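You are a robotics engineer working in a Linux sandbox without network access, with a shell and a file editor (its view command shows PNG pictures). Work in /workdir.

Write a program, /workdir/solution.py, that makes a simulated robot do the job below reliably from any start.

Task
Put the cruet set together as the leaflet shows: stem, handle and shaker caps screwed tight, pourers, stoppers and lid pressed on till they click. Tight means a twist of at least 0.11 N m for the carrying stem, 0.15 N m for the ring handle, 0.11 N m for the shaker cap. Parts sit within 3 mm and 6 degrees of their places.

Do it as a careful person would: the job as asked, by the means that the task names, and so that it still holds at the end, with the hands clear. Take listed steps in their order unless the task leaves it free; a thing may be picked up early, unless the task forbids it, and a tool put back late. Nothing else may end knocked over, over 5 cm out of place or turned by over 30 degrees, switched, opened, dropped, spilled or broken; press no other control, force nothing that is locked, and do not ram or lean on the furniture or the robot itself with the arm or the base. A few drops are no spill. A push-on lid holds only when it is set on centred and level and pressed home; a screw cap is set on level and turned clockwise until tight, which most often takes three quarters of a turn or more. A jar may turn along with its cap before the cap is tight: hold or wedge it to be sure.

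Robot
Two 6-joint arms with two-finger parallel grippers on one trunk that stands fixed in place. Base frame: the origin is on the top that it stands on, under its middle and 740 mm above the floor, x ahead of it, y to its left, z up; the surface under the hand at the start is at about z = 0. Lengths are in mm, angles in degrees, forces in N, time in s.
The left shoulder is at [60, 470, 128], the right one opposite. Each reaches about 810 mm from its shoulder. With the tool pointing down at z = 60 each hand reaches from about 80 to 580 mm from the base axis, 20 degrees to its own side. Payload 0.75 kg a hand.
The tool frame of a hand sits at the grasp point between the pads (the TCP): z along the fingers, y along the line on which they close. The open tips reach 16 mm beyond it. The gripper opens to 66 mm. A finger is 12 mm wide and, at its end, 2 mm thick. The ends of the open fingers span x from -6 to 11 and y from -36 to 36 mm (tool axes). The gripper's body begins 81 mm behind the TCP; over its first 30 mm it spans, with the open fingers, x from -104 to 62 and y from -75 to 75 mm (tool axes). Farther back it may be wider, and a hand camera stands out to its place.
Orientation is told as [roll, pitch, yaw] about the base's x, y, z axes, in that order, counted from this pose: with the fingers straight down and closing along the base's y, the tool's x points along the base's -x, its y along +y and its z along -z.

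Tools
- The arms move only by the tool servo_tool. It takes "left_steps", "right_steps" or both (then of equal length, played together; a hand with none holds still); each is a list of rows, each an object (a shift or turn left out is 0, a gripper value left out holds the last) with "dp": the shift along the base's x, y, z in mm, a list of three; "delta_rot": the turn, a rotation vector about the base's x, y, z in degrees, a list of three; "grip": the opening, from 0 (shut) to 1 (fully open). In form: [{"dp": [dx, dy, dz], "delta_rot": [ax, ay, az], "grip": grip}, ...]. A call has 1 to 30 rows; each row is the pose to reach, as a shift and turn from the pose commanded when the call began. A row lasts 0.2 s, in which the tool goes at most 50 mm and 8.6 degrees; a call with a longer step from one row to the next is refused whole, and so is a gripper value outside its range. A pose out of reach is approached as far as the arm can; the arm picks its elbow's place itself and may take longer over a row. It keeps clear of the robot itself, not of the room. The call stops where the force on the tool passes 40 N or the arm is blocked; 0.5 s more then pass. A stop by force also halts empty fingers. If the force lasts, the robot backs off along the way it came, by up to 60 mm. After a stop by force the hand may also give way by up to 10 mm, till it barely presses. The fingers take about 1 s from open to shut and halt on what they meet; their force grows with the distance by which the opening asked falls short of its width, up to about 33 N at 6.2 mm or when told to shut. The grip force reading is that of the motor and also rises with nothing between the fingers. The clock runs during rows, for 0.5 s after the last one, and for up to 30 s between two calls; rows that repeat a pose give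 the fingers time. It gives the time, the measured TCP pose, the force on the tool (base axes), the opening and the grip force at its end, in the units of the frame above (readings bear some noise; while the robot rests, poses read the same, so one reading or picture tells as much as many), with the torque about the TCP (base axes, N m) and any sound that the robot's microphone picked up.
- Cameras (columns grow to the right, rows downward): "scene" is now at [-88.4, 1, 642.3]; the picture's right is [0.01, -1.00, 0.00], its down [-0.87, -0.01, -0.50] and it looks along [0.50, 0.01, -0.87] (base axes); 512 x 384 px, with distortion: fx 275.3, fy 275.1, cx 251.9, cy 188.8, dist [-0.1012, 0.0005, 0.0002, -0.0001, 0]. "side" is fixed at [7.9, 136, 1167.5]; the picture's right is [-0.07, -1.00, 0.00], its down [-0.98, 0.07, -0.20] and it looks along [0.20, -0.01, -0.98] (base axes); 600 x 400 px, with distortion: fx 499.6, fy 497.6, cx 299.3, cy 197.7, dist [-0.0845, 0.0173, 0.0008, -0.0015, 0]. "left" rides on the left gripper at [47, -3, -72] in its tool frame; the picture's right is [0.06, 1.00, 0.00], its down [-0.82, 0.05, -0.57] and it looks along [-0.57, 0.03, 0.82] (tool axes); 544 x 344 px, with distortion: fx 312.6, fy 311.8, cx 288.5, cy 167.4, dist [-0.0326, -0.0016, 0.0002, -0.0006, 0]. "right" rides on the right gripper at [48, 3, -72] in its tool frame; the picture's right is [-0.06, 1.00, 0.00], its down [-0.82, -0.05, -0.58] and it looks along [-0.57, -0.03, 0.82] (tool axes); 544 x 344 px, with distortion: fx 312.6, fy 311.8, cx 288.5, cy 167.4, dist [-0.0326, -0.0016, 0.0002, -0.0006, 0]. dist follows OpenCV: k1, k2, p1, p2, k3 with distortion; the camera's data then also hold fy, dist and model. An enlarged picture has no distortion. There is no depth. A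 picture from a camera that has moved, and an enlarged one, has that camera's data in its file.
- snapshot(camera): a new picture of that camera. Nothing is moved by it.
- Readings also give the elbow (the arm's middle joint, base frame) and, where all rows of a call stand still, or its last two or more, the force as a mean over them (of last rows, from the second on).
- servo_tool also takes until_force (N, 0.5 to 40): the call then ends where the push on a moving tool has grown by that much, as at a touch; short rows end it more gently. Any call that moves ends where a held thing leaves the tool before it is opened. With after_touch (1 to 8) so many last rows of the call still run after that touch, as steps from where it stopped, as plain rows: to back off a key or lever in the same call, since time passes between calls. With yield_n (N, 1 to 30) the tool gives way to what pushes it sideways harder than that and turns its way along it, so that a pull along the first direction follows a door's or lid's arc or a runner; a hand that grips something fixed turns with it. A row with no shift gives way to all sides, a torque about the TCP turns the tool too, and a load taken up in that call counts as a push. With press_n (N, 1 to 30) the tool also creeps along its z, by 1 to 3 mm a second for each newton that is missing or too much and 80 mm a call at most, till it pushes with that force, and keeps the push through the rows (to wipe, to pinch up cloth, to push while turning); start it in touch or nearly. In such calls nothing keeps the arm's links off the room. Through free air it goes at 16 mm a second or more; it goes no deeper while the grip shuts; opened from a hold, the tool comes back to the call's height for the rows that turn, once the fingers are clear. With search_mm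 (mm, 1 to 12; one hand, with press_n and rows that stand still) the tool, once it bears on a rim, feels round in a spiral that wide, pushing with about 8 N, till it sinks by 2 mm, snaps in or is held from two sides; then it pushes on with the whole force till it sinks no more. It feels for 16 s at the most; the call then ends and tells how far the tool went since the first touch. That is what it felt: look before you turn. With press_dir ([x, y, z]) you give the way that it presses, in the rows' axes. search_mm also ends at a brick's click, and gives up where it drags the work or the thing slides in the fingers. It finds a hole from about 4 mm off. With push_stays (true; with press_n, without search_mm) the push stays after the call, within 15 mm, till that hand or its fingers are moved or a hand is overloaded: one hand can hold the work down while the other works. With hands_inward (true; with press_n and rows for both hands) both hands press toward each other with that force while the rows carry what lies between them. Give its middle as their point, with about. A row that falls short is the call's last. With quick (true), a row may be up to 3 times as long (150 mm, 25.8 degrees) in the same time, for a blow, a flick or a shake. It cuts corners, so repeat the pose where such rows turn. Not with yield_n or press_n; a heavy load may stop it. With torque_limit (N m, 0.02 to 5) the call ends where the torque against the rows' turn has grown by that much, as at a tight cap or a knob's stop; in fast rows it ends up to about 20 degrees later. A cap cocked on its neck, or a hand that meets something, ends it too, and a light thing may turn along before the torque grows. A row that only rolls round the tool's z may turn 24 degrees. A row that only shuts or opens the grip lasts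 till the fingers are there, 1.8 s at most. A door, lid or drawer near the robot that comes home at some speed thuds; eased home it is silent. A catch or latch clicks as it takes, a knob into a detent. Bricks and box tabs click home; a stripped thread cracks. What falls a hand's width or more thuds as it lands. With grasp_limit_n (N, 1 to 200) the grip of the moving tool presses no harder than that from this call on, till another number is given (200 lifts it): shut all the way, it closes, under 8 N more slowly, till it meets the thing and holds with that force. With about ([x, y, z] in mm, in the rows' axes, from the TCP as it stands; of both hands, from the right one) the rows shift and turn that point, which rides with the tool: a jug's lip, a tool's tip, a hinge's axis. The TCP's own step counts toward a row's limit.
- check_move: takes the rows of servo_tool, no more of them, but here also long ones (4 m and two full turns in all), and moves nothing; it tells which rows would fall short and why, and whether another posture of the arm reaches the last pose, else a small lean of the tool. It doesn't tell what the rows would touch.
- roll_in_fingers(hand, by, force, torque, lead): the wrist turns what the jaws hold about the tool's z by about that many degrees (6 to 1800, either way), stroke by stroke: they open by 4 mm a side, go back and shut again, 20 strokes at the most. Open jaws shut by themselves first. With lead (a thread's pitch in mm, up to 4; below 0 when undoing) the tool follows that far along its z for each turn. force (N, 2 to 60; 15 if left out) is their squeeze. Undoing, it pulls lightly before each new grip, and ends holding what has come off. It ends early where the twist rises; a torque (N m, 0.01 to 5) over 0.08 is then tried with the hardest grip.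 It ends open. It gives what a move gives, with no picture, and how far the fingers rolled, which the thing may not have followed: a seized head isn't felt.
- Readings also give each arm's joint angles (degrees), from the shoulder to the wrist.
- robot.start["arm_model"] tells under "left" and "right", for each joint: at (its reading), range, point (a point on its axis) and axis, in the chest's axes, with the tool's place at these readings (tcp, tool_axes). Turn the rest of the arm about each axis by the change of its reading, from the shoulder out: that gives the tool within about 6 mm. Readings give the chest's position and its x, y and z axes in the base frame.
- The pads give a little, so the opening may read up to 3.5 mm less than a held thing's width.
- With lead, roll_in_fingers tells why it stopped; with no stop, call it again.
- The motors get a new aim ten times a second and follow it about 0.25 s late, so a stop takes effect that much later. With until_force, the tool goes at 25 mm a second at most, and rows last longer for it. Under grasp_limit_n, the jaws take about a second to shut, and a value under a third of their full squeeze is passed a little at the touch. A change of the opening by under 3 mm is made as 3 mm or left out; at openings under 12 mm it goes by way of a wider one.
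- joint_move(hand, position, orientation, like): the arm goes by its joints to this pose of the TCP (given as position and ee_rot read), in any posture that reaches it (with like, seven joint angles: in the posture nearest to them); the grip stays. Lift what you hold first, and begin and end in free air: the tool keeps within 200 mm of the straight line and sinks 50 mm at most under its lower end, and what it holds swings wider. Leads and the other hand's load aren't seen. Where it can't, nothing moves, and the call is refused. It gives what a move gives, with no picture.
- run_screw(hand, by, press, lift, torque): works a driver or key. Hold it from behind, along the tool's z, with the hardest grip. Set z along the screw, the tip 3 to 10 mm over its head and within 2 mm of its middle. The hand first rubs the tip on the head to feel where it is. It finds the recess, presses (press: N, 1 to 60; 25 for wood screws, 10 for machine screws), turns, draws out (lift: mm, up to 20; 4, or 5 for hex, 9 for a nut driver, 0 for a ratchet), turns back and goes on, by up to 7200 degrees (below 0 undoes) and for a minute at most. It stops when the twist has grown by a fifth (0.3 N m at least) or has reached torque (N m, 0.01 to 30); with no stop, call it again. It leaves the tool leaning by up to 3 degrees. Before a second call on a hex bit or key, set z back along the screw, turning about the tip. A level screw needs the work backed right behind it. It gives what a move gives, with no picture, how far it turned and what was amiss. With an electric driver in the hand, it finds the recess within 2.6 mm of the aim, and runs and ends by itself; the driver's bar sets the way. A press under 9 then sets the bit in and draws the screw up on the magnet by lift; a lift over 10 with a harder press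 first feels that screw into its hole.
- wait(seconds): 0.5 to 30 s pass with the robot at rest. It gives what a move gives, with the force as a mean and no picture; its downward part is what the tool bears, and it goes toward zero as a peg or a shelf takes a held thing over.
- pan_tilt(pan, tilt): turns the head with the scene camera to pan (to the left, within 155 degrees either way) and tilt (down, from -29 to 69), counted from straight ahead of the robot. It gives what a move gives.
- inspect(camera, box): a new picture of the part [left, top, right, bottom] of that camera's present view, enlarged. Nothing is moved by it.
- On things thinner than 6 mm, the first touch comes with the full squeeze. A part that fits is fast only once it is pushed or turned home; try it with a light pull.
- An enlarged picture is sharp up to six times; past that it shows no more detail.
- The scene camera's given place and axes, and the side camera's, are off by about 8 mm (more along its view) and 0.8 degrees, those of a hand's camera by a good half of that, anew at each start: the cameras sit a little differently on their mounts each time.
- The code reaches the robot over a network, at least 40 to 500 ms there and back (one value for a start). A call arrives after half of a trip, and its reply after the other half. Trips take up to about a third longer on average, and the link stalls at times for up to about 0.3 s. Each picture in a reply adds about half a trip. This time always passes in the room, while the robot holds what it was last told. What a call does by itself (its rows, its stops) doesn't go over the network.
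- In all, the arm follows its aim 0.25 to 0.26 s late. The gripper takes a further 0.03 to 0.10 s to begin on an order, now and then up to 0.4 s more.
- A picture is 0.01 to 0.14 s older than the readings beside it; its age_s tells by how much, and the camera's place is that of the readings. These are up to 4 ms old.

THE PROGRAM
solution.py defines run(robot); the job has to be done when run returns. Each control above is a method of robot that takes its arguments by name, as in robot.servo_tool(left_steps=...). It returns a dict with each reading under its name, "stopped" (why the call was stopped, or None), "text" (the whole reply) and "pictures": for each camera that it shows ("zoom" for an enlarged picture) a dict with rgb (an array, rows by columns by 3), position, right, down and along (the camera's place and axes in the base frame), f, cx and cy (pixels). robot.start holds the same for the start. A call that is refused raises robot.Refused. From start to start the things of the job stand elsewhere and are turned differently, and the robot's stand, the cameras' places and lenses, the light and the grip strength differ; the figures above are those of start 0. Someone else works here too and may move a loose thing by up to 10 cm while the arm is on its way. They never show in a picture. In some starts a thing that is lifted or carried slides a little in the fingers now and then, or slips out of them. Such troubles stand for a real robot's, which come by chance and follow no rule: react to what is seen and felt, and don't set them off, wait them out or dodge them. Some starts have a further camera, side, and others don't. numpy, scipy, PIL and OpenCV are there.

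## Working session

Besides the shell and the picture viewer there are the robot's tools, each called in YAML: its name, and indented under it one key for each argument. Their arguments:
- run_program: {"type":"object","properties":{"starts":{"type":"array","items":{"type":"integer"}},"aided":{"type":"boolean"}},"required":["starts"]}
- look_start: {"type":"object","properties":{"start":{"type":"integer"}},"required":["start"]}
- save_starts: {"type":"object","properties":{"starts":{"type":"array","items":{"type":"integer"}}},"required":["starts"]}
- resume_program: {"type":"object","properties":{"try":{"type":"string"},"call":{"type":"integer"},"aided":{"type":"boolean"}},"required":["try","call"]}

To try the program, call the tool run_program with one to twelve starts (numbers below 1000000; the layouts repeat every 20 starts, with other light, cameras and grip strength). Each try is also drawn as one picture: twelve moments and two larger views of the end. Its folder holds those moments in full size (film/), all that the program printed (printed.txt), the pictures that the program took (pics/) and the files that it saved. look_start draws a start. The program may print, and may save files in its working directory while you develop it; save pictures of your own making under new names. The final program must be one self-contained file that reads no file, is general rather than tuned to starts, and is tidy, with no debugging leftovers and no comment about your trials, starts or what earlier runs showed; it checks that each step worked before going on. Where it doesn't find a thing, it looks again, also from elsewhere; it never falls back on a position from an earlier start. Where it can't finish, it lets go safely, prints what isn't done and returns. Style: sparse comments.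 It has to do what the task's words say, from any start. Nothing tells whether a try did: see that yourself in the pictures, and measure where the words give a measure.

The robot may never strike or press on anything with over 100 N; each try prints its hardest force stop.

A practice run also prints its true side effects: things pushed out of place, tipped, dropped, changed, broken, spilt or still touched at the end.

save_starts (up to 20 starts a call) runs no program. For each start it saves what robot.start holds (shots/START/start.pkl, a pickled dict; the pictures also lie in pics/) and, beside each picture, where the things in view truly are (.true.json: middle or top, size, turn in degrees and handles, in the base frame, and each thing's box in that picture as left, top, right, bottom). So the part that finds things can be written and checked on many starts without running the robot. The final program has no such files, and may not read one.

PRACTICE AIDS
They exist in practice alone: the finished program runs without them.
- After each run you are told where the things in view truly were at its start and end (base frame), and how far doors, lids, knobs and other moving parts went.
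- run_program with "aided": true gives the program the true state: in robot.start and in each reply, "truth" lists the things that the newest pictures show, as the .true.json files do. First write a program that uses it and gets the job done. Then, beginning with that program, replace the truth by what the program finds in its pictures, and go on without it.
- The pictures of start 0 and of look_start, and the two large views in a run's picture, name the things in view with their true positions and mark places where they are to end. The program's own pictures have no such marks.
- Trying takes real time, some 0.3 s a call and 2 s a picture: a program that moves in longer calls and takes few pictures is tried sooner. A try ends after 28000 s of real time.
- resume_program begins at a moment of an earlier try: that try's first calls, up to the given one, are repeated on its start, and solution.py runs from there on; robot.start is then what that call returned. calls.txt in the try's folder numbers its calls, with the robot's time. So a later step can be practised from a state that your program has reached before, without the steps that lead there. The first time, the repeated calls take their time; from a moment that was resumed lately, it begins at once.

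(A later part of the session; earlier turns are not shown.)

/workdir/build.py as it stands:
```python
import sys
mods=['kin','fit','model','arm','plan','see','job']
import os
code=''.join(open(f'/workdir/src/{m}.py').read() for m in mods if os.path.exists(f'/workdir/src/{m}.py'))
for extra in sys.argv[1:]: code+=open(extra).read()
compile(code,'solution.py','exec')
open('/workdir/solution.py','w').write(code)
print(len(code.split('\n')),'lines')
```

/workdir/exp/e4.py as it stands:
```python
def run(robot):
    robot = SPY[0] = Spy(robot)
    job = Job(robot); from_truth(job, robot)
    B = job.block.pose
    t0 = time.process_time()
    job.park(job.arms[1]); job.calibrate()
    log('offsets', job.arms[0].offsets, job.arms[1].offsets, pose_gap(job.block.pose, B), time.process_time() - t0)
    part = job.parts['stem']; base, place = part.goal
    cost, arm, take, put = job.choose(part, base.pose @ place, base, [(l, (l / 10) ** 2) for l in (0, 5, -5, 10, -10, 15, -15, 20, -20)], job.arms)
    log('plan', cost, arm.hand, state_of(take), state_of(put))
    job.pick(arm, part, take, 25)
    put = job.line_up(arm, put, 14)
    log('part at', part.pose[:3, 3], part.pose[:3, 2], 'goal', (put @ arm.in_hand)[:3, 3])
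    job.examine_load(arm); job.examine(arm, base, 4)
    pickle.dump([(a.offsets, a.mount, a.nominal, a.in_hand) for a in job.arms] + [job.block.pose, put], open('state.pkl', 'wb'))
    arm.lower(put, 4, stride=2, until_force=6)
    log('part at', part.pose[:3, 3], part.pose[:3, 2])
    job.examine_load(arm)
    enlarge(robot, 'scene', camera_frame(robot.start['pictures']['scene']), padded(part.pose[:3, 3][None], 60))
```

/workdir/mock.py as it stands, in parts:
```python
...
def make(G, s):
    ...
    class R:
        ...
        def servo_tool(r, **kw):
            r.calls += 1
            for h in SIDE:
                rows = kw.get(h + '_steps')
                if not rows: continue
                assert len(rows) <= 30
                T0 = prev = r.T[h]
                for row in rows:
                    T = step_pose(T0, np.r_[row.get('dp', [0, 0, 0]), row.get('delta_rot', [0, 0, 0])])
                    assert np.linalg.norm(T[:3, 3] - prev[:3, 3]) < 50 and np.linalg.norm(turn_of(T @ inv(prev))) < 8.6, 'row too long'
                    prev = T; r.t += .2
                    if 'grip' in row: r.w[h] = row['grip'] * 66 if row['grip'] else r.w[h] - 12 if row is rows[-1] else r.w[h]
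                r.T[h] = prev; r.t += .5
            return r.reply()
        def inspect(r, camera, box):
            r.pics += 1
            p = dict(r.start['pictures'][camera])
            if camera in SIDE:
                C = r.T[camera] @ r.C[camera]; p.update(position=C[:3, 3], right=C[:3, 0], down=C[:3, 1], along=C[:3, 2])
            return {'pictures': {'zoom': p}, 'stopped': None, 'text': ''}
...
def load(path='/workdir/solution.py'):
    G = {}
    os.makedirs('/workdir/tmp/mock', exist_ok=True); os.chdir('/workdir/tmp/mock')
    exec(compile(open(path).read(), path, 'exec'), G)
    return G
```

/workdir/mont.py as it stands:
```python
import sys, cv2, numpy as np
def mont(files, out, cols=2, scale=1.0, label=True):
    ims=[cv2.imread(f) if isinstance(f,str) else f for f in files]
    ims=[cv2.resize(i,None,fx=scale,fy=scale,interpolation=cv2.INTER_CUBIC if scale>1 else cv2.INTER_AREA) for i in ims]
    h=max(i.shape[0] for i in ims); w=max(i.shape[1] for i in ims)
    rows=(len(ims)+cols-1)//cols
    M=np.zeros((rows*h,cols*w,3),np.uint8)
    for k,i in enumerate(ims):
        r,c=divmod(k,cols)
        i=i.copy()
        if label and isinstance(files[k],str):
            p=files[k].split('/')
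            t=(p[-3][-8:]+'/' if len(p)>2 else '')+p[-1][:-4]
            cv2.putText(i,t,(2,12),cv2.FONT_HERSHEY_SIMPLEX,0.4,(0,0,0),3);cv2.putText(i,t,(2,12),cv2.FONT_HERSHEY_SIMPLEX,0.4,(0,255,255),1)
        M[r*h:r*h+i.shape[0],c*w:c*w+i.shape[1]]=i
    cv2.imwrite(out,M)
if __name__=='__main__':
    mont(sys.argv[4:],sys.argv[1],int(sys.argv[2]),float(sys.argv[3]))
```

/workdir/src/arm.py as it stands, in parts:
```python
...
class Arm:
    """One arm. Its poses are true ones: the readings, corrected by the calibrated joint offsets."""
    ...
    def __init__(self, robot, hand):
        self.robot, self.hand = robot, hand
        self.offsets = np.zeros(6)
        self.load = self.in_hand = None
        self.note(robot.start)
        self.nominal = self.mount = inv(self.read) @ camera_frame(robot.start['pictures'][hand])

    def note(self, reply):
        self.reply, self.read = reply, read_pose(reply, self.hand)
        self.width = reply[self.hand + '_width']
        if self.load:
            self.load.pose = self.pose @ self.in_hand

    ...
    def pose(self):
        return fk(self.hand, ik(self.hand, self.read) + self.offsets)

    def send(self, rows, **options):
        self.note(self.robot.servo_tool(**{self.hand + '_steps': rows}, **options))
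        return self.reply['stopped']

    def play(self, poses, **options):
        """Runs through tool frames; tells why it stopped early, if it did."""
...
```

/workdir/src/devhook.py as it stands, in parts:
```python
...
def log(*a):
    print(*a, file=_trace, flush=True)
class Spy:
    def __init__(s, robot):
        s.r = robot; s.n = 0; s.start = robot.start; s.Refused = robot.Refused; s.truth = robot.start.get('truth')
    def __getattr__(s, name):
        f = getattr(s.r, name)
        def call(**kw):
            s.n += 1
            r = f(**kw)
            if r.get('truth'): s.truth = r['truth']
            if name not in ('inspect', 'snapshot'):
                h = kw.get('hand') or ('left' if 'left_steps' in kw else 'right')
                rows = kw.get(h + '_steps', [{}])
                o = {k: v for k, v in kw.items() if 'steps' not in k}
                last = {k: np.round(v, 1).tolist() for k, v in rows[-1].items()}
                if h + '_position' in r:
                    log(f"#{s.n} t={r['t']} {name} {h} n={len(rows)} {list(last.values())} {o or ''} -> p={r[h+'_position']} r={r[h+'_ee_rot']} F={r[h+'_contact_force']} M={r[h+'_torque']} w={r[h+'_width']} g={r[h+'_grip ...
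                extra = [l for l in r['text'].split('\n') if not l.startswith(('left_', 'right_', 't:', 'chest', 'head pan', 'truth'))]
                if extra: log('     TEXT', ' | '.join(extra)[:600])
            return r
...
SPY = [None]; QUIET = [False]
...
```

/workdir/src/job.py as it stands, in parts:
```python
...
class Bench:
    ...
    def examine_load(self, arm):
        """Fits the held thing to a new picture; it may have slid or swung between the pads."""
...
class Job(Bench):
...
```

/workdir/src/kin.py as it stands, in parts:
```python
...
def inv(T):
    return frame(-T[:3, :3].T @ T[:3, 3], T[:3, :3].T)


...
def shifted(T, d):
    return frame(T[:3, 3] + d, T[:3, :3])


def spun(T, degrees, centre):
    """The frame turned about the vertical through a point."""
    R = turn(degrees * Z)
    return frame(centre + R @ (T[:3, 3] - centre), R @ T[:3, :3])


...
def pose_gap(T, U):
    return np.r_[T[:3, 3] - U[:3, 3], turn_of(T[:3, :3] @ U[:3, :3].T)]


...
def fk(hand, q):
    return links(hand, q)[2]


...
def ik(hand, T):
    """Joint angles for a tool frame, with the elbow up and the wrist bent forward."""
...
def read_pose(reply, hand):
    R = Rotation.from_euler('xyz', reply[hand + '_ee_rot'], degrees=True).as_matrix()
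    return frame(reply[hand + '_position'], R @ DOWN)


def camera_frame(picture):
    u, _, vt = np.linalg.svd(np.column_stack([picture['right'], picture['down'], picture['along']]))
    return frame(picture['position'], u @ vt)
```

```bash
cd /workdir && python3 - <<'E'
s=open('mock.py').read()
s=s.replace("r.w[h] = row['grip'] * 66 if row['grip'] else r.w[h] - 12 if row is rows[-1] else r.w[h]","r.w[h] = row['grip'] * 66 if row['grip'] else w0 - 12").replace("T0 = prev = r.T[h]","T0 = prev = r.T[h]; w0 = r.w[h]")
open('mock.py','w').write(s)
s=open('src/devhook.py').read()
s=s.replace("if not l.startswith((","if l and not l.startswith((")
open('src/devhook.py','w').write(s)
E
python3 build.py src/devhook.py exp/e4.py; python3 - <<'E'
import mock,time
G=mock.load()
t=time.time()
r=mock.make(G,0); G['run'](r); print(r.t,r.calls,r.pics,time.time()-t)
E
cut -c1-170 tmp/mock/trace.txt | head -24
```

```text
1125 lines
96.70000000000067 35 23 0.9183595180511475
#1 t=2.1 servo_tool right n=8 [[-151.5, 52.6, 27.6], [-0.7, -1.5, -19.7]]  -> p=[250.0, -540.0, 240.0] r=[0.0, 0.0, -20.0] F=[0, 0, 0] M=[0, 0, 0] w=66.0 g=0 
#2 t=4.4 servo_tool left n=9 [[-68.9, 208.2, -35.5], [-0.3, -0.8, 19.9]]  -> p=[250.0, 540.0, 240.0] r=[-0.0, 0.0, 20.0] F=[0, 0, 0] M=[0, 0, 0] w=66.0 g=0 
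#3 t=5.1 servo_tool left n=1 [0.6] {'grasp_limit_n': 200} -> p=[250.0, 540.0, 240.0] r=[-0.0, 0.0, 20.0] F=[0, 0, 0] M=[0, 0, 0] w=40.0 g=0 
#5 t=5.8 servo_tool left n=1 [1.0] {'grasp_limit_n': 200} -> p=[250.0, 540.0, 240.0] r=[-0.0, 0.0, 20.0] F=[0, 0, 0] M=[0, 0, 0] w=66.0 g=0 
#6 t=9.7 servo_tool left n=17 [[-14.6, -530.0, -14.7], [-2.3, -5.0, -89.4]]  -> p=[235.4, 10.01, 225.31] r=[0.0, -5.0, -69.42] F=[0, 0, 0] M=[0, 0, 0] w=66.0 g=0 
#8 t=13.2 servo_tool left n=15 [[111.7, 2.1, -57.7], [-20.6, 5.3, -69.3]]  -> p=[347.11, 12.15, 167.62] r=[-0.0, -25.0, -139.42] F=[0, 0, 0] M=[0, 0, 0] w=66.0 g=0 
#10 t=17.3 servo_tool left n=18 [[-87.7, 62.1, 137.4], [12.2, -28.1, -33.5]]  -> p=[259.42, 74.26, 305.02] r=[-0.0, 5.22, -173.7] F=[0, 0, 0] M=[0, 0, 0] w=66.0 g=0 
#11 t=21.4 servo_tool left n=18 [[-29.0, -121.0, -88.7], [-4.0, -19.7, -35.4]]  -> p=[230.44, -46.78, 216.37] r=[-0.0, 25.0, 150.58] F=[0, 0, 0] M=[0, 0, 0] w=66.0 g=0 
#13 t=24.7 servo_tool left n=14 [[-4.1, 48.9, -38.9], [-4.7, 31.7, 74.0]]  -> p=[226.31, 2.15, 177.51] r=[-0.0, -4.79, -133.59] F=[0, 0, 0] M=[0, 0, 0] w=66.0 g=0 
#14 t=27.8 servo_tool left n=13 [[-3.5, 41.4, -32.9], [-26.0, 5.3, 63.1]]  -> p=[222.81, 43.55, 144.63] r=[-0.0, -30.0, -69.42] F=[0, 0, 0] M=[0, 0, 0] w=66.0 g=0 
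#16 t=31.3 servo_tool left n=15 [[-38.7, -101.8, 47.8], [12.0, 17.6, 69.3]]  -> p=[184.1, -58.24, 192.46] r=[0.0, -10.0, 0.58] F=[0, 0, 0] M=[0, 0, 0] w=66.0 g=0 
#18 t=35.2 servo_tool left n=17 [[60.9, 62.4, 28.4], [-0.7, 6.0, 13.0]]  -> p=[244.99, 4.15, 220.84] r=[-0.0, -3.98, 13.58] F=[0, 0, 0] M=[0, 0, 0] w=66.0 g=0 
#19 t=38.9 servo_tool left n=16 [[28.4, -15.8, 11.9], [-23.7, 26.3, 55.3]]  -> p=[273.38, -11.64, 232.7] r=[-0.0, 30.0, 70.58] F=[0, 0, 0] M=[0, 0, 0] w=66.0 g=0 
#21 t=42.8 servo_tool left n=17 [[-23.4, 551.6, 7.3], [22.0, -21.8, -49.4]]  -> p=[250.0, 540.0, 240.0] r=[-0.0, 0.0, 20.0] F=[0, 0, 0] M=[0, 0, 0] w=66.0 g=0 
#22 t=43.5 servo_tool right n=1 [0.6] {'grasp_limit_n': 200} -> p=[250.0, -540.0, 240.0] r=[0.0, 0.0, -20.0] F=[0, 0, 0] M=[0, 0, 0] w=40.0 g=0 
#24 t=44.2 servo_tool right n=1 [1.0] {'grasp_limit_n': 200} -> p=[250.0, -540.0, 240.0] r=[0.0, 0.0, -20.0] F=[0, 0, 0] M=[0, 0, 0] w=66.0 g=0 
#25 t=47.9 servo_tool right n=16 [[-14.0, 427.3, -10.2], [0.0, -0.0, 84.1]]  -> p=[235.97, -112.66, 229.75] r=[0.0, 0.0, 64.11] F=[0, 0, 0] M=[0, 0, 0] w=66.0 g=0 
#27 t=51.4 servo_tool right n=15 [[-65.7, 59.5, -45.8], [7.8, -14.0, -69.6]]  -> p=[170.28, -53.13, 183.93] r=[-0.0, -15.0, -5.89] F=[0, 0, 0] M=[0, 0, 0] w=66.0 g=0 
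#29 t=54.9 servo_tool right n=15 [[86.0, -5.3, 34.1], [20.9, 24.1, -68.3]]  -> p=[256.27, -58.47, 217.99] r=[-0.0, 15.0, -75.89] F=[0, 0, 0] M=[0, 0, 0] w=66.0 g=0 
#31 t=58.0 servo_tool right n=13 [[-22.5, -52.8, -39.0], [-15.9, -19.4, 72.0]]  -> p=[233.78, -111.26, 178.96] r=[0.0, -8.48, -2.85] F=[0, 0, 0] M=[0, 0, 0] w=66.0 g=0 
#32 t=61.1 servo_tool right n=13 [[-20.6, -48.4, -35.8], [11.6, -19.6, 66.1]]  -> p=[213.16, -159.65, 143.19] r=[-0.0, -30.0, 64.11] F=[0, 0, 0] M=[0, 0, 0] w=66.0 g=0 
#34 t=64.8 servo_tool right n=16 [[58.9, 89.4, 64.1], [-42.0, -6.7, 67.0]]  -> p=[272.05, -70.2, 207.29] r=[0.0, 10.0, 134.11] F=[0, 0, 0] M=[0, 0, 0] w=66.0 g=0 
#36 t=68.3 servo_tool right n=15 [[-42.8, -0.6, 28.2], [-3.0, -15.7, 69.6]]  -> p=[229.3, -70.8, 235.49] r=[0.0, 25.0, -155.89] F=[0, 0, 0] M=[0, 0, 0] w=66.0 g=0 
#38 t=72.6 servo_tool right n=19 [[10.6, -241.3, 2.3], [8.4, 12.8, -114.7]]  -> p=[239.95, -312.1, 237.81] r=[0.0, 12.14, 88.85] F=[0, 0, 0] M=[0, 0, 0] w=66.0 g=0 
```

run_program:
  starts: [0]
  aided: true

```text
start 0: the program ran to its end; ended at 123 s after 70 calls; force stops 0; side effects: cruet stem is still touched; picture: runs/007_start0/film.png
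truly, at the start (base frame, mm): cruet block middle [259.0, -60.0, 23.0], turned 4.0 degrees; oil cruet middle [357.0, 249.0, 57.0], turned -87.0 degrees; vinegar cruet middle [376.0, -329.0, 50.0], turned -82.0 degrees; salt shaker middle [197.0, 257.0, 35.0], turned -87.0 degrees; pepper shaker middle [220.0, -367.0, 35.0], turned -82.0 degrees; toothpick pot middle [203.0, 135.0, 39.0], turned -87.0 degrees; carrying stem middle [377.0, 145.0, 69.0], turned -87.0 degrees; ring handle middle [377.0, -228.0, 34.0], turned -82.0 degrees; oil pourer middle [277.0, 260.0, 24.0], turned -87.0 degrees; oil stopper middle [280.0, 200.0, 15.0], turned -87.0 degrees; vinegar pourer middle [277.0, -315.0, 17.0], turned -122.0 degrees; vinegar stopper middle [320.0, -310.0, 12.0], turned 105.0 degrees; shaker cap middle [200.0, 197.0, 11.0], turned -87.0 degrees; shaker cap middle [212.0, -308.0, 11.0], turned -82.0 degrees; toothpick lid middle [203.0, -247.0, 14.0], turned -82.0 degrees; parts tray middle [285.0, 201.0, 9.0], turned -87.0 degrees
truly, at the end (base frame, mm): cruet block middle [259.0, -60.0, 23.0], turned 4.0 degrees; oil cruet middle [357.0, 249.0, 57.0], turned -87.0 degrees; vinegar cruet middle [376.0, -329.0, 50.0], turned -82.0 degrees; salt shaker middle [196.0, 257.0, 35.0], turned -87.0 degrees; pepper shaker middle [220.0, -367.0, 35.0], turned -82.0 degrees; toothpick pot middle [202.0, 135.0, 39.0], turned -87.0 degrees; carrying stem middle [255.0, -25.0, 118.0], turned -67.0 degrees; ring handle middle [377.0, -228.0, 34.0], turned -82.0 degrees; oil pourer middle [276.0, 261.0, 24.0], turned -87.0 degrees; oil stopper middle [279.0, 201.0, 15.0], turned -87.0 degrees; vinegar pourer middle [277.0, -315.0, 17.0], turned -122.0 degrees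; vinegar stopper middle [320.0, -310.0, 12.0], turned 105.0 degrees; shaker cap middle [199.0, 197.0, 11.0], turned -87.0 degrees; shaker cap middle [212.0, -308.0, 11.0], turned -82.0 degrees; toothpick lid middle [203.0, -247.0, 14.0], turned -82.0 degrees; parts tray middle [284.0, 201.0, 9.0], turned -87.0 degrees
```

```bash
cd /workdir/runs/007_start0 && grep -n -A100 offsets trace.txt | cut -c1-260; grep 'fit ' trace.txt | head -14 | cut -c1-120; ls fits; python3 ../../mont.py ../../tmp/a.png 3 1 $(ls fits/*.jpg | tail -8) $(ls pics/*zoom.png | tail -1)
```

```text
69:offsets [-0.43 -0.04  0.01  2.21 -0.5   0.58] [-0.82 -0.35  0.68  0.49  1.15 -2.12] [-1.34 -2.6   0.    0.    0.   -0.3 ] 3.035168782
70-plan 0.942596559952342 left [377.07 143.59 122.57 -87.     0.    -5.  ] [255.79 -28.02 150.57 -71.3    0.    -5.  ]
71-#43 t=90.6 servo_tool left n=20 [[132.3, -397.8, -74.4], [-3.4, -3.0, -106.9]]  -> p=[377.7, 154.2, 160.5] r=[0.4, -3.0, -87.3] F=[-7.6, 7.1, -2.8] M=[0.02, -0.11, 0.09] w=66.0 g=0.0 
72-     TEXT left joints allow a turn about the tool's z of: [130.0, -210.0]
73-#44 t=92.0 servo_tool left n=4 [[1.1, -6.4, 7.4], [-0.1, -0.9, -1.0]]  -> p=[377.4, 146.2, 167.6] r=[1.3, -2.9, -88.6] F=[-2.3, 3.4, -0.9] M=[0.06, 0.07, 0.03] w=66.0 g=0.0 
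74-     TEXT left joints allow a turn about the tool's z of: [130.0, -210.0]
75-#45 t=93.2 servo_tool left n=1 [0.6] {'grasp_limit_n': 200} -> p=[377.4, 145.3, 167.8] r=[1.3, -3.1, -88.6] F=[-4.8, 4.4, -1.8] M=[0.14, 0.04, 0.11] w=37.1 g=0.0 
76-     TEXT left joints allow a turn about the tool's z of: [130.0, -210.0]
77-   fit 13 call 46 share 0.64 n 259 moved [ 0.38 -3.17 -0.52  0.08 -0.25 -3.3 ] at [377.38 141.83   3.48]
78-#47 t=94.4 servo_tool left n=1 [0.4] {'grasp_limit_n': 200} -> p=[377.5, 145.2, 167.9] r=[1.3, -3.1, -88.7] F=[-5.2, 5.5, -2.2] M=[-0.06, 0.04, 0.09] w=27.0 g=0.2 
79-     TEXT left joints allow a turn about the tool's z of: [130.0, -210.0]
80-#48 t=96.2 servo_tool left n=6 [[1.1, -0.7, -10.6], [0.1, 0.1, -3.0]]  -> p=[380.6, 145.1, 162.5] r=[1.8, -3.7, -91.4] F=[1.5, -0.4, 3.0] M=[0.09, 0.05, 0.07] w=27.0 g=0.1 
81-     TEXT left joints allow a turn about the tool's z of: [120.0, -220.0]
82-#49 t=98.0 servo_tool left n=6 [[-2.0, -0.6, -5.2], [0.7, 0.6, -0.3]]  -> p=[378.1, 144.0, 158.5] r=[1.2, -2.9, -91.9] F=[-0.5, 0.1, 2.0] M=[0.02, -0.07, 0.08] w=27.0 g=0.0 
83-     TEXT left joints allow a turn about the tool's z of: [120.0, -220.0]
84-#50 t=100.2 servo_tool left n=8 [[-0.2, -0.1, -37.2], [-0.0, 0.0, -0.2]]  -> p=[377.9, 144.0, 121.1] r=[1.2, -2.8, -92.1] F=[0.7, -1.0, 2.8] M=[0.13, 0.04, 0.06] w=27.0 g=0.0 
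85-     TEXT left joints allow a turn about the tool's z of: [120.0, -220.0]
86-#51 t=102.0 servo_tool left n=3 [0.0] {'grasp_limit_n': 25} -> p=[377.9, 143.2, 120.1] r=[1.1, -3.0, -92.5] F=[0.0, 0.3, 4.4] M=[-0.04, 0.04, -0.04] w=15.0 g=22.3 
87-     TEXT left joints allow a turn about the tool's z of: [120.0, -220.0]
88-   fit 14 call 52 share 0.59 n 158 moved [ 1.84  0.27 -0.78  0.53 -0.95 -0.23] at [377.04 141.77   2.71]
89-#53 t=104.4 servo_tool left n=8 [[0.2, 0.1, 45.0], [0.0, -0.0, 0.3]]  -> p=[376.7, 144.9, 150.8] r=[-0.3, -1.4, -92.5] F=[0.1, 0.5, -5.6] M=[-0.02, -0.14, -0.11] w=15.0 g=21.8 
90-     TEXT left joints allow a turn about the tool's z of: [120.0, -220.0]
91-#54 t=106.0 servo_tool left n=5 [[0.2, -1.6, 14.3], [-1.7, -1.4, 0.4]]  -> p=[377.2, 143.3, 164.1] r=[1.0, -2.9, -92.1] F=[-0.7, 0.8, -5.8] M=[-0.01, -0.08, -0.06] w=15.0 g=22.0 
92-     TEXT left joints allow a turn about the tool's z of: [120.0, -220.0]
93-   fit 15 call 55 share 0.68 n 156 moved [ 0.25 -3.41  1.79 -1.6  -0.09 -0.08] at [376.57 138.23  48.87]
94-#56 t=108.6 servo_tool left n=9 [[-117.7, -168.4, 25.4], [-0.2, -0.1, 20.2]]  -> p=[260.8, -26.1, 198.0] r=[2.7, -3.6, -72.0] F=[-5.6, 17.0, -7.0] M=[-0.11, -0.03, -0.1] w=15.0 g=22.4 
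95-     TEXT left joints allow a turn about the tool's z of: [170.0, -170.0]
96-#57 t=110.0 servo_tool left n=4 [[-2.2, 0.8, -8.2], [-0.1, 1.6, -0.0]]  -> p=[257.3, -28.6, 189.0] r=[1.5, -3.5, -72.1] F=[3.6, -9.0, 3.5] M=[0.13, -0.02, -0.03] w=15.0 g=22.2 
97-     TEXT left joints allow a turn about the tool's z of: [170.0, -170.0]
98-   fit 16 call 58 share 0.69 n 157 moved [-0.1  -0.06 -0.16 -0.01  0.08  0.01] at [254.02 -30.67  73.14]
99-   fit 17 call 59 share 0.87 n 304 moved [ 0.08 -0.45 -0.09  0.29 -0.2   0.08] at [257.74 -63.06  -0.09]
100-#60 t=112.2 servo_tool left n=6 [[1.7, 2.4, -21.0], [0.5, 0.2, -0.1]]  -> p=[262.7, -24.7, 161.2] r=[1.2, -2.1, -71.5] F=[5.3, -10.6, 1.7] M=[-0.07, -0.11, -0.01] w=15.0 g=22.1 
101-     TEXT left joints allow a turn about the tool's z of: [170.0, -170.0]
102-#61 t=114.0 servo_tool left n=6 [[-4.6, -1.8, 6.9], [-0.8, -0.6, -0.6]]  -> p=[257.9, -26.0, 165.5] r=[1.5, -2.5, -72.4] F=[8.2, -18.6, 3.7] M=[0.15, -0.02, -0.1] w=15.0 g=21.4 
103-     TEXT left joints allow a turn about the tool's z of: [170.0, -170.0]
104-#62 t=115.8 servo_tool left n=6 [[0.2, -0.5, 2.6], [-0.5, -0.1, 0.3]]  -> p=[259.3, -26.1, 166.2] r=[1.7, -2.6, -72.1] F=[2.5, -4.7, -2.3] M=[-0.03, -0.04, -0.08] w=15.0 g=21.8 
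105-     TEXT left joints allow a turn about the tool's z of: [170.0, -170.0]
106-#63 t=117.6 servo_tool left n=6 [[-1.2, -0.4, 1.9], [-0.5, 0.1, -0.1]]  -> p=[257.7, -27.8, 171.0] r=[1.2, -3.7, -72.1] F=[7.1, -15.1, 1.4] M=[0.09, -0.05, -0.07] w=15.0 g=21.3 
107-     TEXT left joints allow a turn about the tool's z of: [170.0, -170.0]
108-#64 t=119.4 servo_tool left n=6 [[0.4, 1.3, -2.9], [0.7, -0.1, -0.0]]  -> p=[256.5, -25.6, 169.2] r=[1.6, -2.9, -72.1] F=[4.9, -12.4, 1.2] M=[-0.02, -0.04, -0.08] w=15.0 g=21.2 
109-     TEXT left joints allow a turn about the tool's z of: [170.0, -170.0]
110-#65 t=121.2 servo_tool left n=6 [[1.6, -0.9, -1.1], [-0.2, 0.1, -0.1]]  -> p=[258.0, -25.3, 168.5] r=[1.6, -2.9, -72.1] F=[0.4, 0.8, -2.8] M=[0.08, -0.05, -0.1] w=15.0 g=21.0 
111-     TEXT left joints allow a turn about the tool's z of: [170.0, -170.0]
112-part at [255.25 -25.81  52.43] [-0.   -0.01  1.  ] goal [255.25 -27.3   32.08]
113-   fit 18 call 66 share 0.74 n 158 moved [-0.31 -0.14  0.08 -0.08  0.18  0.03] at [254.07 -26.82  52.74]
114-   fit 19 call 67 share 0.87 n 284 moved [ 0.15 -0.56  0.08  0.18 -0.2   0.04] at [257.81 -63.16   0.08]
115-#68 t=122.7 servo_tool left n=14 [[-0.0, 0.0, -24.6], [0.0, -0.0, -0.2]] {'until_force': 6} -> p=[258.3, -26.3, 168.2] r=[1.6, -3.3, -72.1] F=[0.7, -1.3, 0.1] M=[-0.09, -0.08, 0.02] w=15.0 g=21.4 stopped in row 3 (left hand): the force on the tool changed 
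116-     TEXT left joints allow a turn about the tool's z of: [170.0, -170.0] | stopped in row 3 (left hand): the force on the tool changed by as much as was asked; the commanded pose now lies on the row's line, as far along as the tool got
117-part at [255.5  -27.72  52.22] [-0.  0.  1.]
118-   fit 20 call 69 share 0.71 n 155 moved [-0.04 -0.01  0.12 -0.03  0.    0.  ] at [254.75 -28.42  52.55]
   fit 1 call 7 share 0.88 n 462 moved [ 8.11  4.31 -1.58  1.54 -2.11 -0.98] at [267.11 -55.69  -1.58]
   fit 2 call 9 share 0.90 n 482 moved [-0.52 -0.31  1.27 -0.14 -0.01  0.21] at [256.81 -64.61   1.27]
   fit 3 call 11 share 0.92 n 339 moved [-1.63  0.95 -1.   -0.08  0.28 -0.18] at [255.88 -65.11  -1.  ]
   fit 4 call 14 share 0.89 n 453 moved [ 1.45 -0.55  0.86  0.04 -0.3   0.14] at [259.08 -64.82   0.86]
   fit 5 call 16 share 0.92 n 357 moved [ 1.34  1.17 -0.9   0.4  -0.36 -0.04] at [258.87 -62.56  -0.9 ]
   fit 6 call 19 share 0.93 n 345 moved [-0.17  1.02 -0.57  0.    0.03  0.11] at [257.61 -62.66  -0.57]
   fit 7 call 26 share 0.88 n 469 moved [ 5.37 12.51  2.34  1.03 -1.33 -1.6 ] at [263.14 -51.     2.34]
   fit 8 call 28 share 0.91 n 374 moved [ 1.63  0.08 -0.22 -0.23 -0.13 -0.08] at [259.36 -63.23  -0.22]
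   fit 9 call 30 share 0.92 n 348 moved [-0.11  0.62  0.56  0.    0.17 -0.09] at [257.72 -62.17   0.56]
   fit 10 call 34 share 0.89 n 470 moved [ 0.33  0.29  0.12 -0.25 -0.15 -0.11] at [258.63 -62.28   0.12]
   fit 11 call 36 share 0.90 n 389 moved [ 0.01 -0.75  0.29 -0.18 -0.09  0.04] at [257.83 -63.41   0.29]
   fit 12 call 38 share 0.90 n 353 moved [ 0.72  0.03  0.27 -0.03  0.08  0.09] at [258.27 -62.72   0.27]
   fit 13 call 46 share 0.64 n 259 moved [ 0.38 -3.17 -0.52  0.08 -0.25 -3.3 ] at [377.38 141.83   3.48]
   fit 14 call 52 share 0.59 n 158 moved [ 1.84  0.27 -0.78  0.53 -0.95 -0.23] at [377.04 141.77   2.71]
001.jpg
002.jpg
003.jpg
004.jpg
005.jpg
006.jpg
007.jpg
008.jpg
009.jpg
010.jpg
011.jpg
012.jpg
013.jpg
014.jpg
015.jpg
016.jpg
017.jpg
018.jpg
019.jpg
020.jpg
```

View /workdir/tmp/a.png

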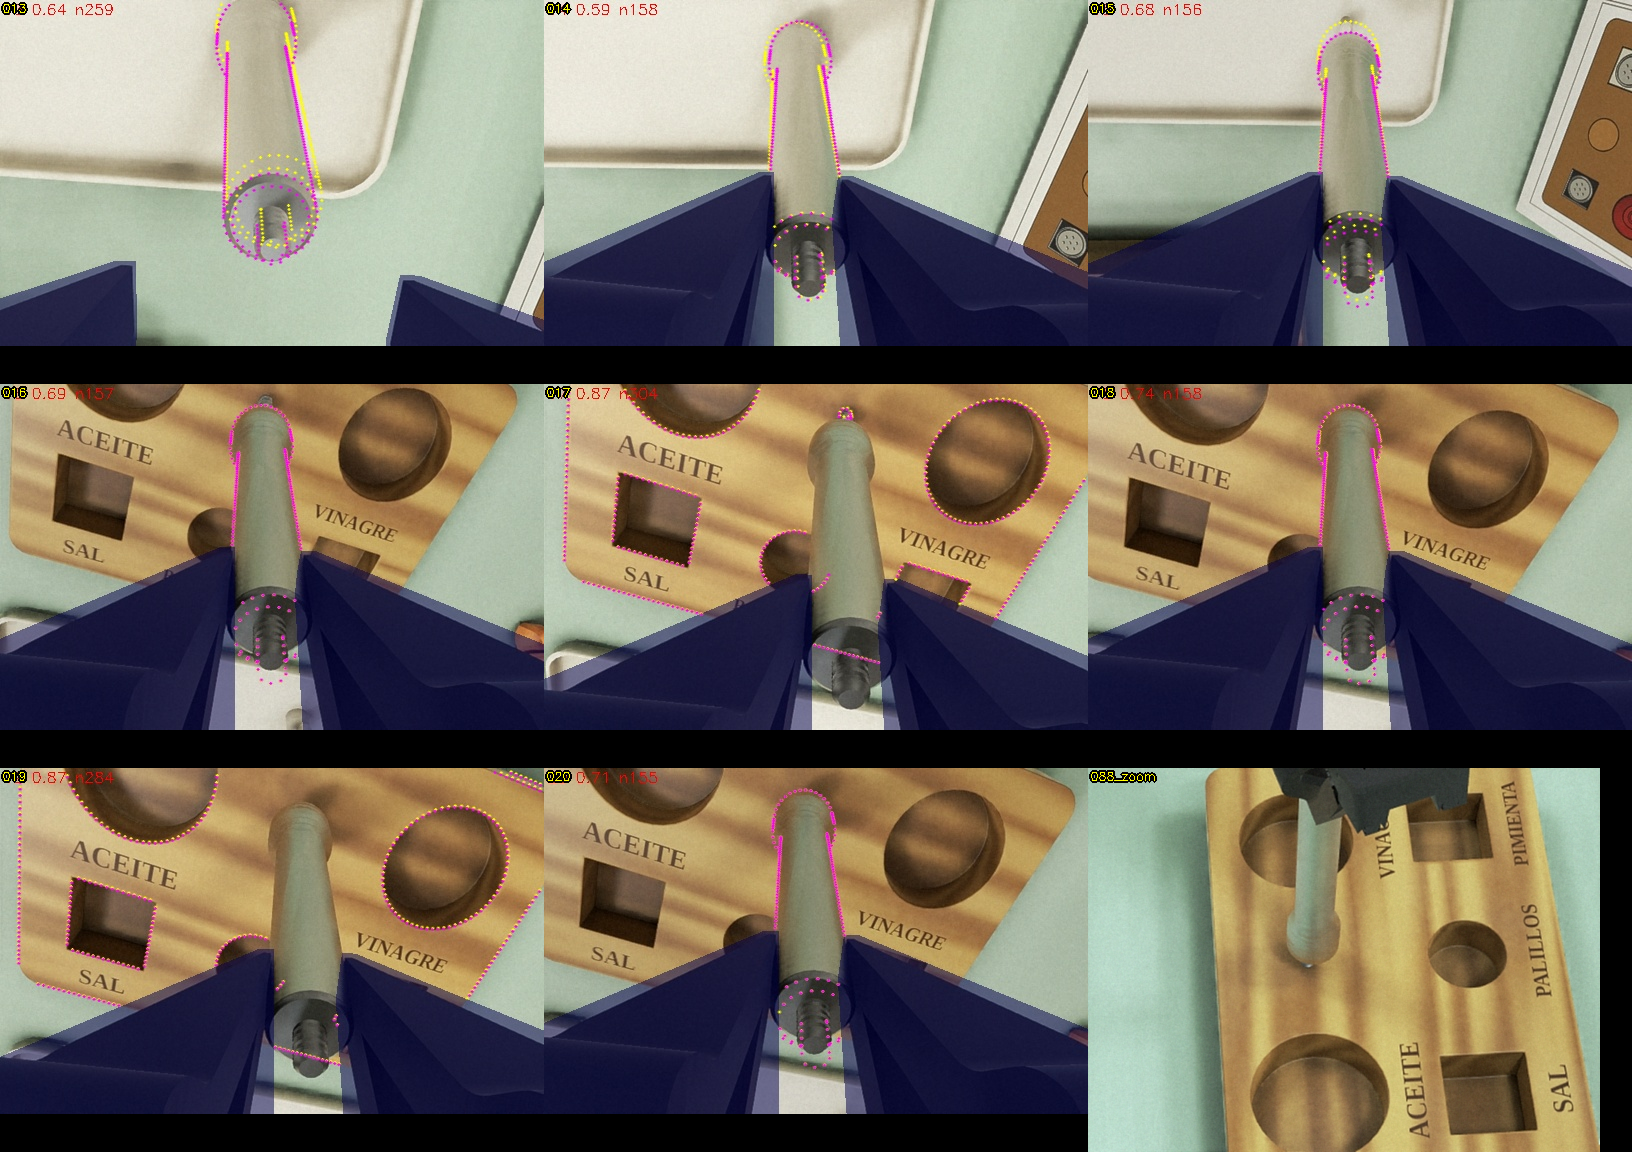

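```bash
cd /workdir && cat > exp/e5.py <<'E'
def run(robot):
    h='left'; r=robot.start
    C=read_pose(r,h); c=ik(h,C); c0=c.copy(); out=[]
    def mv(tag,path,**kw):
        nonlocal c,r
        O=fk(h,c); rows=[pose_gap(fk(h,q),O).tolist() for q in path]
        r=robot.servo_tool(left_steps=[{'dp':g[:3],'delta_rot':g[3:]} for g in rows],**kw); c=path[-1]
        T=read_pose(r,h); q=ik(h,T); W=np.r_[r.get('left_mean force',r['left_contact_force']),r['left_torque']]
        J=np.array([pose_gap(fk(h,q+d),T) for d in np.eye(6)*.01]).T*100
        tau=(J[:3].T@W[:3])/1000*57.3+J[3:].T@W[3:]
        log(tag,'c-q',c-q,'tip',pose_gap(T,fk(h,c))[:3],'tau',tau,r['stopped'] or '')
    up=ik(h,shifted(C,30*Z)); mv('up',[(c+up)/2,up,up])
    q=c.copy(); on=ik(h,shifted(fk(h,q),-10*Z))-q; log('q',q,'onward',on); ru=np.where(on<-.05,-1,1)*Arm.FRICTION
    for k in range(4): mv('fast',[q-s*ru for s in (1,1,.55,.25,0,0)])
    for k in range(3): mv('still',[q,q,q])
    for k in range(5): mv('slow',[q-s*ru for s in (.5,1,1,1,*np.linspace(1,0,12),0,0)])
    for k in range(8): mv('z-1',[ik(h,shifted(fk(h,c),-1*Z))]*3)
    for j in (0,1,2):
        for k in range(7): mv(f'j{j}-',[c-.25*np.eye(6)[j]]*3)
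E
python3 build.py src/devhook.py exp/e5.py; tail -8 runs/007_start0/calls.txt
```

```text
1125 lines
63 117.6 s servo_tool
64 119.4 s servo_tool
65 121.2 s servo_tool
66 121.2 s inspect
67 121.4 s inspect
68 122.7 s servo_tool
69 122.8 s inspect
70 122.9 s inspect
```

resume_program:
  try: "007_start0"
  call: 65

```text
start 0: the program ran to its end; ended at 189 s after 42 calls; force stops 0; side effects: cruet stem is still touched; picture: runs/008_start0/film.png
truly, at the start (base frame, mm): cruet block middle [259.0, -60.0, 23.0], turned 4.0 degrees; oil cruet middle [357.0, 249.0, 57.0], turned -87.0 degrees; vinegar cruet middle [376.0, -329.0, 50.0], turned -82.0 degrees; salt shaker middle [197.0, 257.0, 35.0], turned -87.0 degrees; pepper shaker middle [220.0, -367.0, 35.0], turned -82.0 degrees; toothpick pot middle [203.0, 135.0, 39.0], turned -87.0 degrees; carrying stem middle [377.0, 145.0, 69.0], turned -87.0 degrees; ring handle middle [377.0, -228.0, 34.0], turned -82.0 degrees; oil pourer middle [277.0, 260.0, 24.0], turned -87.0 degrees; oil stopper middle [280.0, 200.0, 15.0], turned -87.0 degrees; vinegar pourer middle [277.0, -315.0, 17.0], turned -122.0 degrees; vinegar stopper middle [320.0, -310.0, 12.0], turned 105.0 degrees; shaker cap middle [200.0, 197.0, 11.0], turned -87.0 degrees; shaker cap middle [212.0, -308.0, 11.0], turned -82.0 degrees; toothpick lid middle [203.0, -247.0, 14.0], turned -82.0 degrees; parts tray middle [285.0, 201.0, 9.0], turned -87.0 degrees
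truly, at the end (base frame, mm): cruet block middle [259.0, -60.0, 23.0], turned 4.0 degrees; oil cruet middle [357.0, 249.0, 57.0], turned -87.0 degrees; vinegar cruet middle [376.0, -329.0, 50.0], turned -82.0 degrees; salt shaker middle [196.0, 257.0, 35.0], turned -87.0 degrees; pepper shaker middle [220.0, -367.0, 35.0], turned -82.0 degrees; toothpick pot middle [202.0, 135.0, 39.0], turned -87.0 degrees; carrying stem middle [267.0, -25.0, 168.0], turned -65.0 degrees; ring handle middle [377.0, -228.0, 34.0], turned -82.0 degrees; oil pourer middle [276.0, 261.0, 24.0], turned -87.0 degrees; oil stopper middle [279.0, 201.0, 15.0], turned -87.0 degrees; vinegar pourer middle [277.0, -315.0, 17.0], turned -122.0 degrees; vinegar stopper middle [320.0, -310.0, 12.0], turned 105.0 degrees; shaker cap middle [199.0, 197.0, 11.0], turned -87.0 degrees; shaker cap middle [212.0, -308.0, 11.0], turned -82.0 degrees; toothpick lid middle [203.0, -247.0, 14.0], turned -82.0 degrees; parts tray middle [284.0, 201.0, 9.0], turned -87.0 degrees
```

```bash
cd /workdir && cat runs/008_start0/trace.txt
```

```text
up c-q [-0.    0.54  0.33 -0.05  0.12 -0.22] tip [ 0.  -0.5  6.8] tau [-0.6   1.89  4.04 -0.23  3.55  0.06] 
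q [ 68.78  37.82  38.8   -1.45 100.4   -3.58] onward [ 0.   -0.8   3.39  0.01 -2.58  0.07]
fast c-q [ 0.07 -0.21  0.97 -0.05 -0.06  0.15] tip [ 1.2 -1.9  3.2] tau [-0.13 -1.12 -3.14 -0.17 -2.98 -0.08] 
fast c-q [ 0.08 -0.64  0.62  0.18  0.25  0.21] tip [ 2.4 -2.3 -2.7] tau [-0.33 -0.69 -3.57 -0.24 -3.83 -0.06] 
fast c-q [ 0.17 -0.6   1.03  0.06  0.08  0.18] tip [ 2.9 -2.4 -0.1] tau [ 0.34 -0.95 -3.07  0.01 -3.02 -0.08] 
fast c-q [ 0.   -0.58  0.7  -0.01  0.08 -0.  ] tip [ 0.9 -2.4 -1.7] tau [ 0.23 -0.78 -3.83 -0.03 -4.02 -0.01] 
still c-q [-0.01 -0.57  0.71 -0.02  0.07  0.09] tip [ 0.8 -2.4 -1.6] tau [-0.28 -1.1  -3.95 -0.21 -3.97  0.01] 
still c-q [-0.03 -0.55  0.69 -0.02  0.06  0.07] tip [ 0.6 -2.4 -1.5] tau [-0.24 -0.87 -3.64 -0.19 -3.73  0.  ] 
still c-q [-0.03 -0.52  0.67 -0.02  0.05  0.06] tip [ 0.5 -2.3 -1.3] tau [-0.27 -0.72 -3.36 -0.17 -3.48  0.01] 
slow c-q [ 0.24 -0.51  1.17 -0.14 -0.26  0.32] tip [ 2.5 -1.5  1.4] tau [-0.18  1.36  0.55 -0.09 -0.26 -0.01] 
slow c-q [ 0.11 -0.39  0.23 -0.14  0.56  0.17] tip [ 1.6 -2.5 -2.3] tau [-0.29 -1.16 -4.   -0.19 -3.94 -0.06] 
slow c-q [ 0.11 -0.56  1.27  0.08 -0.4   0.14] tip [ 2.  -1.5  1.4] tau [-0.35  0.56 -0.47 -0.2  -0.97 -0.11] 
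slow c-q [ 0.16 -0.52  0.32 -0.12  0.29  0.13] tip [ 1.9 -1.8 -3.1] tau [-0.27  1.63  0.1  -0.14 -0.96 -0.08] 
slow c-q [ 0.09 -0.62  1.58 -0.16 -0.36  0.37] tip [ 1.4 -2.7  2.5] tau [-0.28 -0.28 -1.67 -0.17 -1.89 -0.07] 
z-1 c-q [ 0.09 -0.66  1.85 -0.16 -0.59  0.37] tip [ 1.3 -2.6  3.5] tau [-0.26 -0.16 -1.39 -0.14 -1.61 -0.08] 
z-1 c-q [ 0.08 -0.71  1.46 -0.24 -0.26  0.14] tip [ 1.1 -3.1  1. ] tau [-0.24 -1.14 -2.93 -0.2  -2.69 -0.09] 
z-1 c-q [ 0.03 -0.78  1.52 -0.24 -0.25  0.1 ] tip [ 0.8 -3.5  0.7] tau [-0.19 -1.27 -3.57 -0.18 -3.36 -0.06] 
z-1 c-q [ 0.01 -0.72  0.89 -0.22  0.02  0.08] tip [ 0.5 -3.  -2. ] tau [-0.09 -1.12 -4.04 -0.12 -3.97 -0.07] 
z-1 c-q [ 0.   -0.68  0.99 -0.23 -0.02  0.07] tip [ 0.4 -3.1 -1.1] tau [-0.15 -1.07 -3.97 -0.15 -3.92 -0.05] 
z-1 c-q [ 0.01 -0.47  0.49 -0.23  0.18  0.17] tip [ 0.2 -2.4 -1.8] tau [-0.22 -0.74 -3.29 -0.18 -3.31 -0.03] 
z-1 c-q [ 0.02 -0.53  0.64 -0.23  0.18  0.18] tip [ 0.4 -2.8 -1.5] tau [-0.11 -0.77 -3.8  -0.18 -3.84 -0.03] 
z-1 c-q [ 0.01 -0.56  0.92 -0.23 -0.06  0.18] tip [ 0.3 -2.7 -0.4] tau [-0.09 -0.6  -3.48 -0.16 -3.57 -0.06] 
j0- c-q [-0.25 -0.56  0.92 -0.23 -0.08  0.17] tip [-1.96 -3.57 -0.3 ] tau [ 0.1  -0.58 -2.91 -0.04 -2.98  0.08] 
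j0- c-q [-0.47 -0.16 -0.15 -0.25  0.79  0.18] tip [-3.92 -4.34 -2.1 ] tau [ 0.33 -0.92 -3.97  0.11 -3.88 -0.03] 
j0- c-q [-0.45  0.04 -0.44 -0.25  0.89  0.14] tip [-3.97 -3.73 -1.8 ] tau [ 0.35 -0.4  -2.95  0.16 -3.1   0.04] 
j0- c-q [-0.7  -0.06  0.09 -0.11  0.07  0.08] tip [-6.22 -3.13 -0.1 ] tau [ 0.38  2.31  2.07  0.2   0.87 -0.05] 
j0- c-q [-0.62 -0.13  0.27 -0.12  0.06  0.11] tip [-5.36 -3.33  0.2 ] tau [ 0.29  1.53  0.96  0.15  0.17 -0.07] 
j0- c-q [-0.72 -0.05  0.19 -0.12  0.15  0.05] tip [-6.21 -3.75  0.6 ] tau [ 0.27  1.61  0.94  0.11  0.09 -0.02] 
j0- c-q [-0.64  0.04  0.09 -0.14  0.37  0.08] tip [-5.34 -3.87  0.9 ] tau [ 0.38  0.68 -0.27  0.11 -0.69  0.07] 
j1- c-q [-0.6  -0.28  0.26 -0.14  0.27  0.12] tip [-4.83 -4.13 -1.23] tau [ 0.28  0.93 -0.22  0.08 -0.8  -0.04] 
j1- c-q [-0.57 -0.59  0.55 -0.13 -0.07  0.06] tip [-4.62 -3.89 -2.55] tau [ 0.26  2.32  1.75  0.14  0.53 -0.05] 
j1- c-q [-0.61 -0.78  0.64 -0.14  0.09  0.02] tip [-4.61 -4.96 -3.88] tau [ 0.37  0.96 -1.25  0.04 -2.07 -0.01] 
j1- c-q [-0.54 -0.9   0.81 -0.24 -0.42  0.08] tip [-4.79 -3.75 -4.2 ] tau [ 0.25  2.61  1.42  0.07 -0.06 -0.04] 
j1- c-q [-0.54 -0.44  0.52 -0.2   0.26  0.06] tip [-4.26 -4.74 -1.23] tau [ 0.29  0.3  -1.82  0.08 -2.33 -0.06] 
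j1- c-q [-0.54 -0.66  0.53 -0.2   0.12  0.08] tip [-4.23 -4.54 -3.25] tau [ 0.32  0.75 -1.52  0.09 -2.26 -0.04] 
j1- c-q [-0.53 -0.47  0.3  -0.24  0.52  0.06] tip [-4.1  -5.15 -2.67] tau [ 0.38  0.09 -2.4   0.03 -2.85 -0.07] 
j2- c-q [-0.53 -0.42  0.54 -0.23 -0.03  0.08] tip [-4.63 -3.83 -1.01] tau [ 0.16  2.58  2.35  0.01  1.02 -0.05] 
j2- c-q [-0.5  -0.36  0.66 -0.25 -0.15  0.1 ] tip [-4.55 -3.51  0.13] tau [ 0.17  2.62  2.89  0.06  1.63 -0.06] 
j2- c-q [-0.5  -0.23  0.65 -0.26 -0.23  0.  ] tip [-4.76 -3.1   1.28] tau [ 0.1   2.63  2.79  0.05  1.55 -0.06] 
j2- c-q [-0.48 -0.39  0.83 -0.28 -0.3   0.02] tip [-4.48 -3.39  0.73] tau [ 0.3   2.57  2.64  0.12  1.4  -0.06] 
j2- c-q [-0.51 -0.38  1.23 -0.19 -0.65  0.02] tip [-4.59 -2.98  2.87] tau [ 0.26  2.66  3.05  0.15  1.86 -0.05] 
j2- c-q [-0.46 -0.34  0.93 -0.21 -0.34  0.05] tip [-4.1  -3.19  1.71] tau [ 0.34  1.92  1.75  0.17  0.83 -0.07] 
j2- c-q [-0.46 -0.42  1.1  -0.22 -0.48  0.05] tip [-4.21 -3.2   1.84] tau [ 0.2   2.48  2.78  0.1   1.62 -0.09] 
```

```bash
cd /workdir && head -3 runs/008_start0/calls.txt; tail -2 runs/008_start0/calls.txt; cat > exp/e6.py <<'E'
def run(robot):
    robot = SPY[0] = Spy(robot)
    S=pickle.load(open('/workdir/runs/007_start0/state.pkl','rb'))
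    job=Job(robot)
    for a,s in zip(job.arms,S): a.offsets,a.mount,a.nominal,a.in_hand=s
    job.block.pose,put=S[2:]; arm=job.arms[0]; part=arm.load=job.parts['stem']; arm.note(robot.start)
    def say(): log('   part',part.pose[:3,3],part.pose[:3,2],'goal',(put@arm.in_hand)[:3,3])
    say()
    arm.send([{}]*5,press_n=5,press_dir=[0,0,-1]); say()
    arm.send([{}]*5,press_n=5,press_dir=[0,0,-1]); say()
    job.examine_load(arm); say()
    cam=camera_frame(robot.r.snapshot(camera='scene')['pictures']['scene'])
    shot=lambda: robot.inspect(camera='scene',box=[215,150,300,214])
    shot()
    arm.send([{}]*5,press_n=8,press_dir=[0,0,-1],search_mm=4); say()
    shot()
    for k in range(2):
        c=part.pose[:3,3]; T=arm.pose
        arm.play([spun(T,-4*i,c) for i in range(1,19)],press_n=5,press_dir=[0,0,-1],torque_limit=0.15); say()
    shot()
    job.examine_load(arm); say()
E
python3 - <<'E'
s=open('src/devhook.py').read()
s=s.replace("'head pan', 'truth'))]","'head pan', 'truth')) and 'joints allow' not in l]").replace("r['stopped'] or '')","'STOP' if r['stopped'] else '')")
open('src/devhook.py','w').write(s)
s=open('src/arm.py').read()
s=s.replace("""        self.nominal = self.mount = inv(self.read) @ camera_frame(robot.start['pictures'][hand])""","""        if hand in robot.start.get('pictures', {}): self.nominal = self.mount = inv(self.read) @ camera_frame(robot.start['pictures'][hand])""")
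open('src/arm.py','w').write(s)
s=open('src/devhook.py').read()
s=s.replace("s.truth = robot.start.get('truth')","""s.truth = robot.start.get('truth')
        if not s.start.get('pictures') or 'scene' not in s.start['pictures']:
            k = int(os.getcwd().split('start')[-1]) % 20
            s.start = dict(s.start, pictures=pickle.load(open(f'/workdir/shots/{k}/start.pkl', 'rb'))['pictures'])""")
open('src/devhook.py','w').write(s)
s=open('src/arm.py').read()
s=s.replace("if hand in robot.start.get('pictures', {}): ","")
open('src/arm.py','w').write(s)
E
python3 build.py src/devhook.py exp/e6.py
```

```text
1 2.2 s servo_tool
2 4.6 s servo_tool
3 5.8 s servo_tool
106 187.6 s servo_tool
107 188.8 s servo_tool
1130 lines
```

resume_program:
  try: "007_start0"
  call: 65

```text
start 0: the program ran to its end; ended at 153 s after 11 calls; force stops 0; side effects: cruet stem is still touched; picture: runs/009_start0/film.png
truly, at the start (base frame, mm): cruet block middle [259.0, -60.0, 23.0], turned 4.0 degrees; oil cruet middle [357.0, 249.0, 57.0], turned -87.0 degrees; vinegar cruet middle [376.0, -329.0, 50.0], turned -82.0 degrees; salt shaker middle [197.0, 257.0, 35.0], turned -87.0 degrees; pepper shaker middle [220.0, -367.0, 35.0], turned -82.0 degrees; toothpick pot middle [203.0, 135.0, 39.0], turned -87.0 degrees; carrying stem middle [377.0, 145.0, 69.0], turned -87.0 degrees; ring handle middle [377.0, -228.0, 34.0], turned -82.0 degrees; oil pourer middle [277.0, 260.0, 24.0], turned -87.0 degrees; oil stopper middle [280.0, 200.0, 15.0], turned -87.0 degrees; vinegar pourer middle [277.0, -315.0, 17.0], turned -122.0 degrees; vinegar stopper middle [320.0, -310.0, 12.0], turned 105.0 degrees; shaker cap middle [200.0, 197.0, 11.0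], turned -87.0 degrees; shaker cap middle [212.0, -308.0, 11.0], turned -82.0 degrees; toothpick lid middle [203.0, -247.0, 14.0], turned -82.0 degrees; parts tray middle [285.0, 201.0, 9.0], turned -87.0 degrees
truly, at the end (base frame, mm): cruet block middle [265.0, -66.0, 23.0], turned 2.0 degrees; oil cruet middle [357.0, 249.0, 57.0], turned -87.0 degrees; vinegar cruet middle [376.0, -329.0, 50.0], turned -82.0 degrees; salt shaker middle [196.0, 257.0, 35.0], turned -87.0 degrees; pepper shaker middle [220.0, -367.0, 35.0], turned -82.0 degrees; toothpick pot middle [202.0, 135.0, 39.0], turned -87.0 degrees; carrying stem middle [264.0, -30.0, 104.0], turned 163.0 degrees; ring handle middle [377.0, -228.0, 34.0], turned -82.0 degrees; oil pourer middle [276.0, 261.0, 24.0], turned -87.0 degrees; oil stopper middle [279.0, 201.0, 15.0], turned -87.0 degrees; vinegar pourer middle [277.0, -315.0, 17.0], turned -122.0 degrees; vinegar stopper middle [320.0, -310.0, 12.0], turned 105.0 degrees; shaker cap middle [199.0, 197.0, 11.0], turned -87.0 degrees; shaker cap middle [212.0, -308.0, 11.0], turned -82.0 degrees; toothpick lid middle [203.0, -247.0, 14.0], turned -82.0 degrees; parts tray middle [284.0, 201.0, 9.0], turned -87.0 degrees
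```

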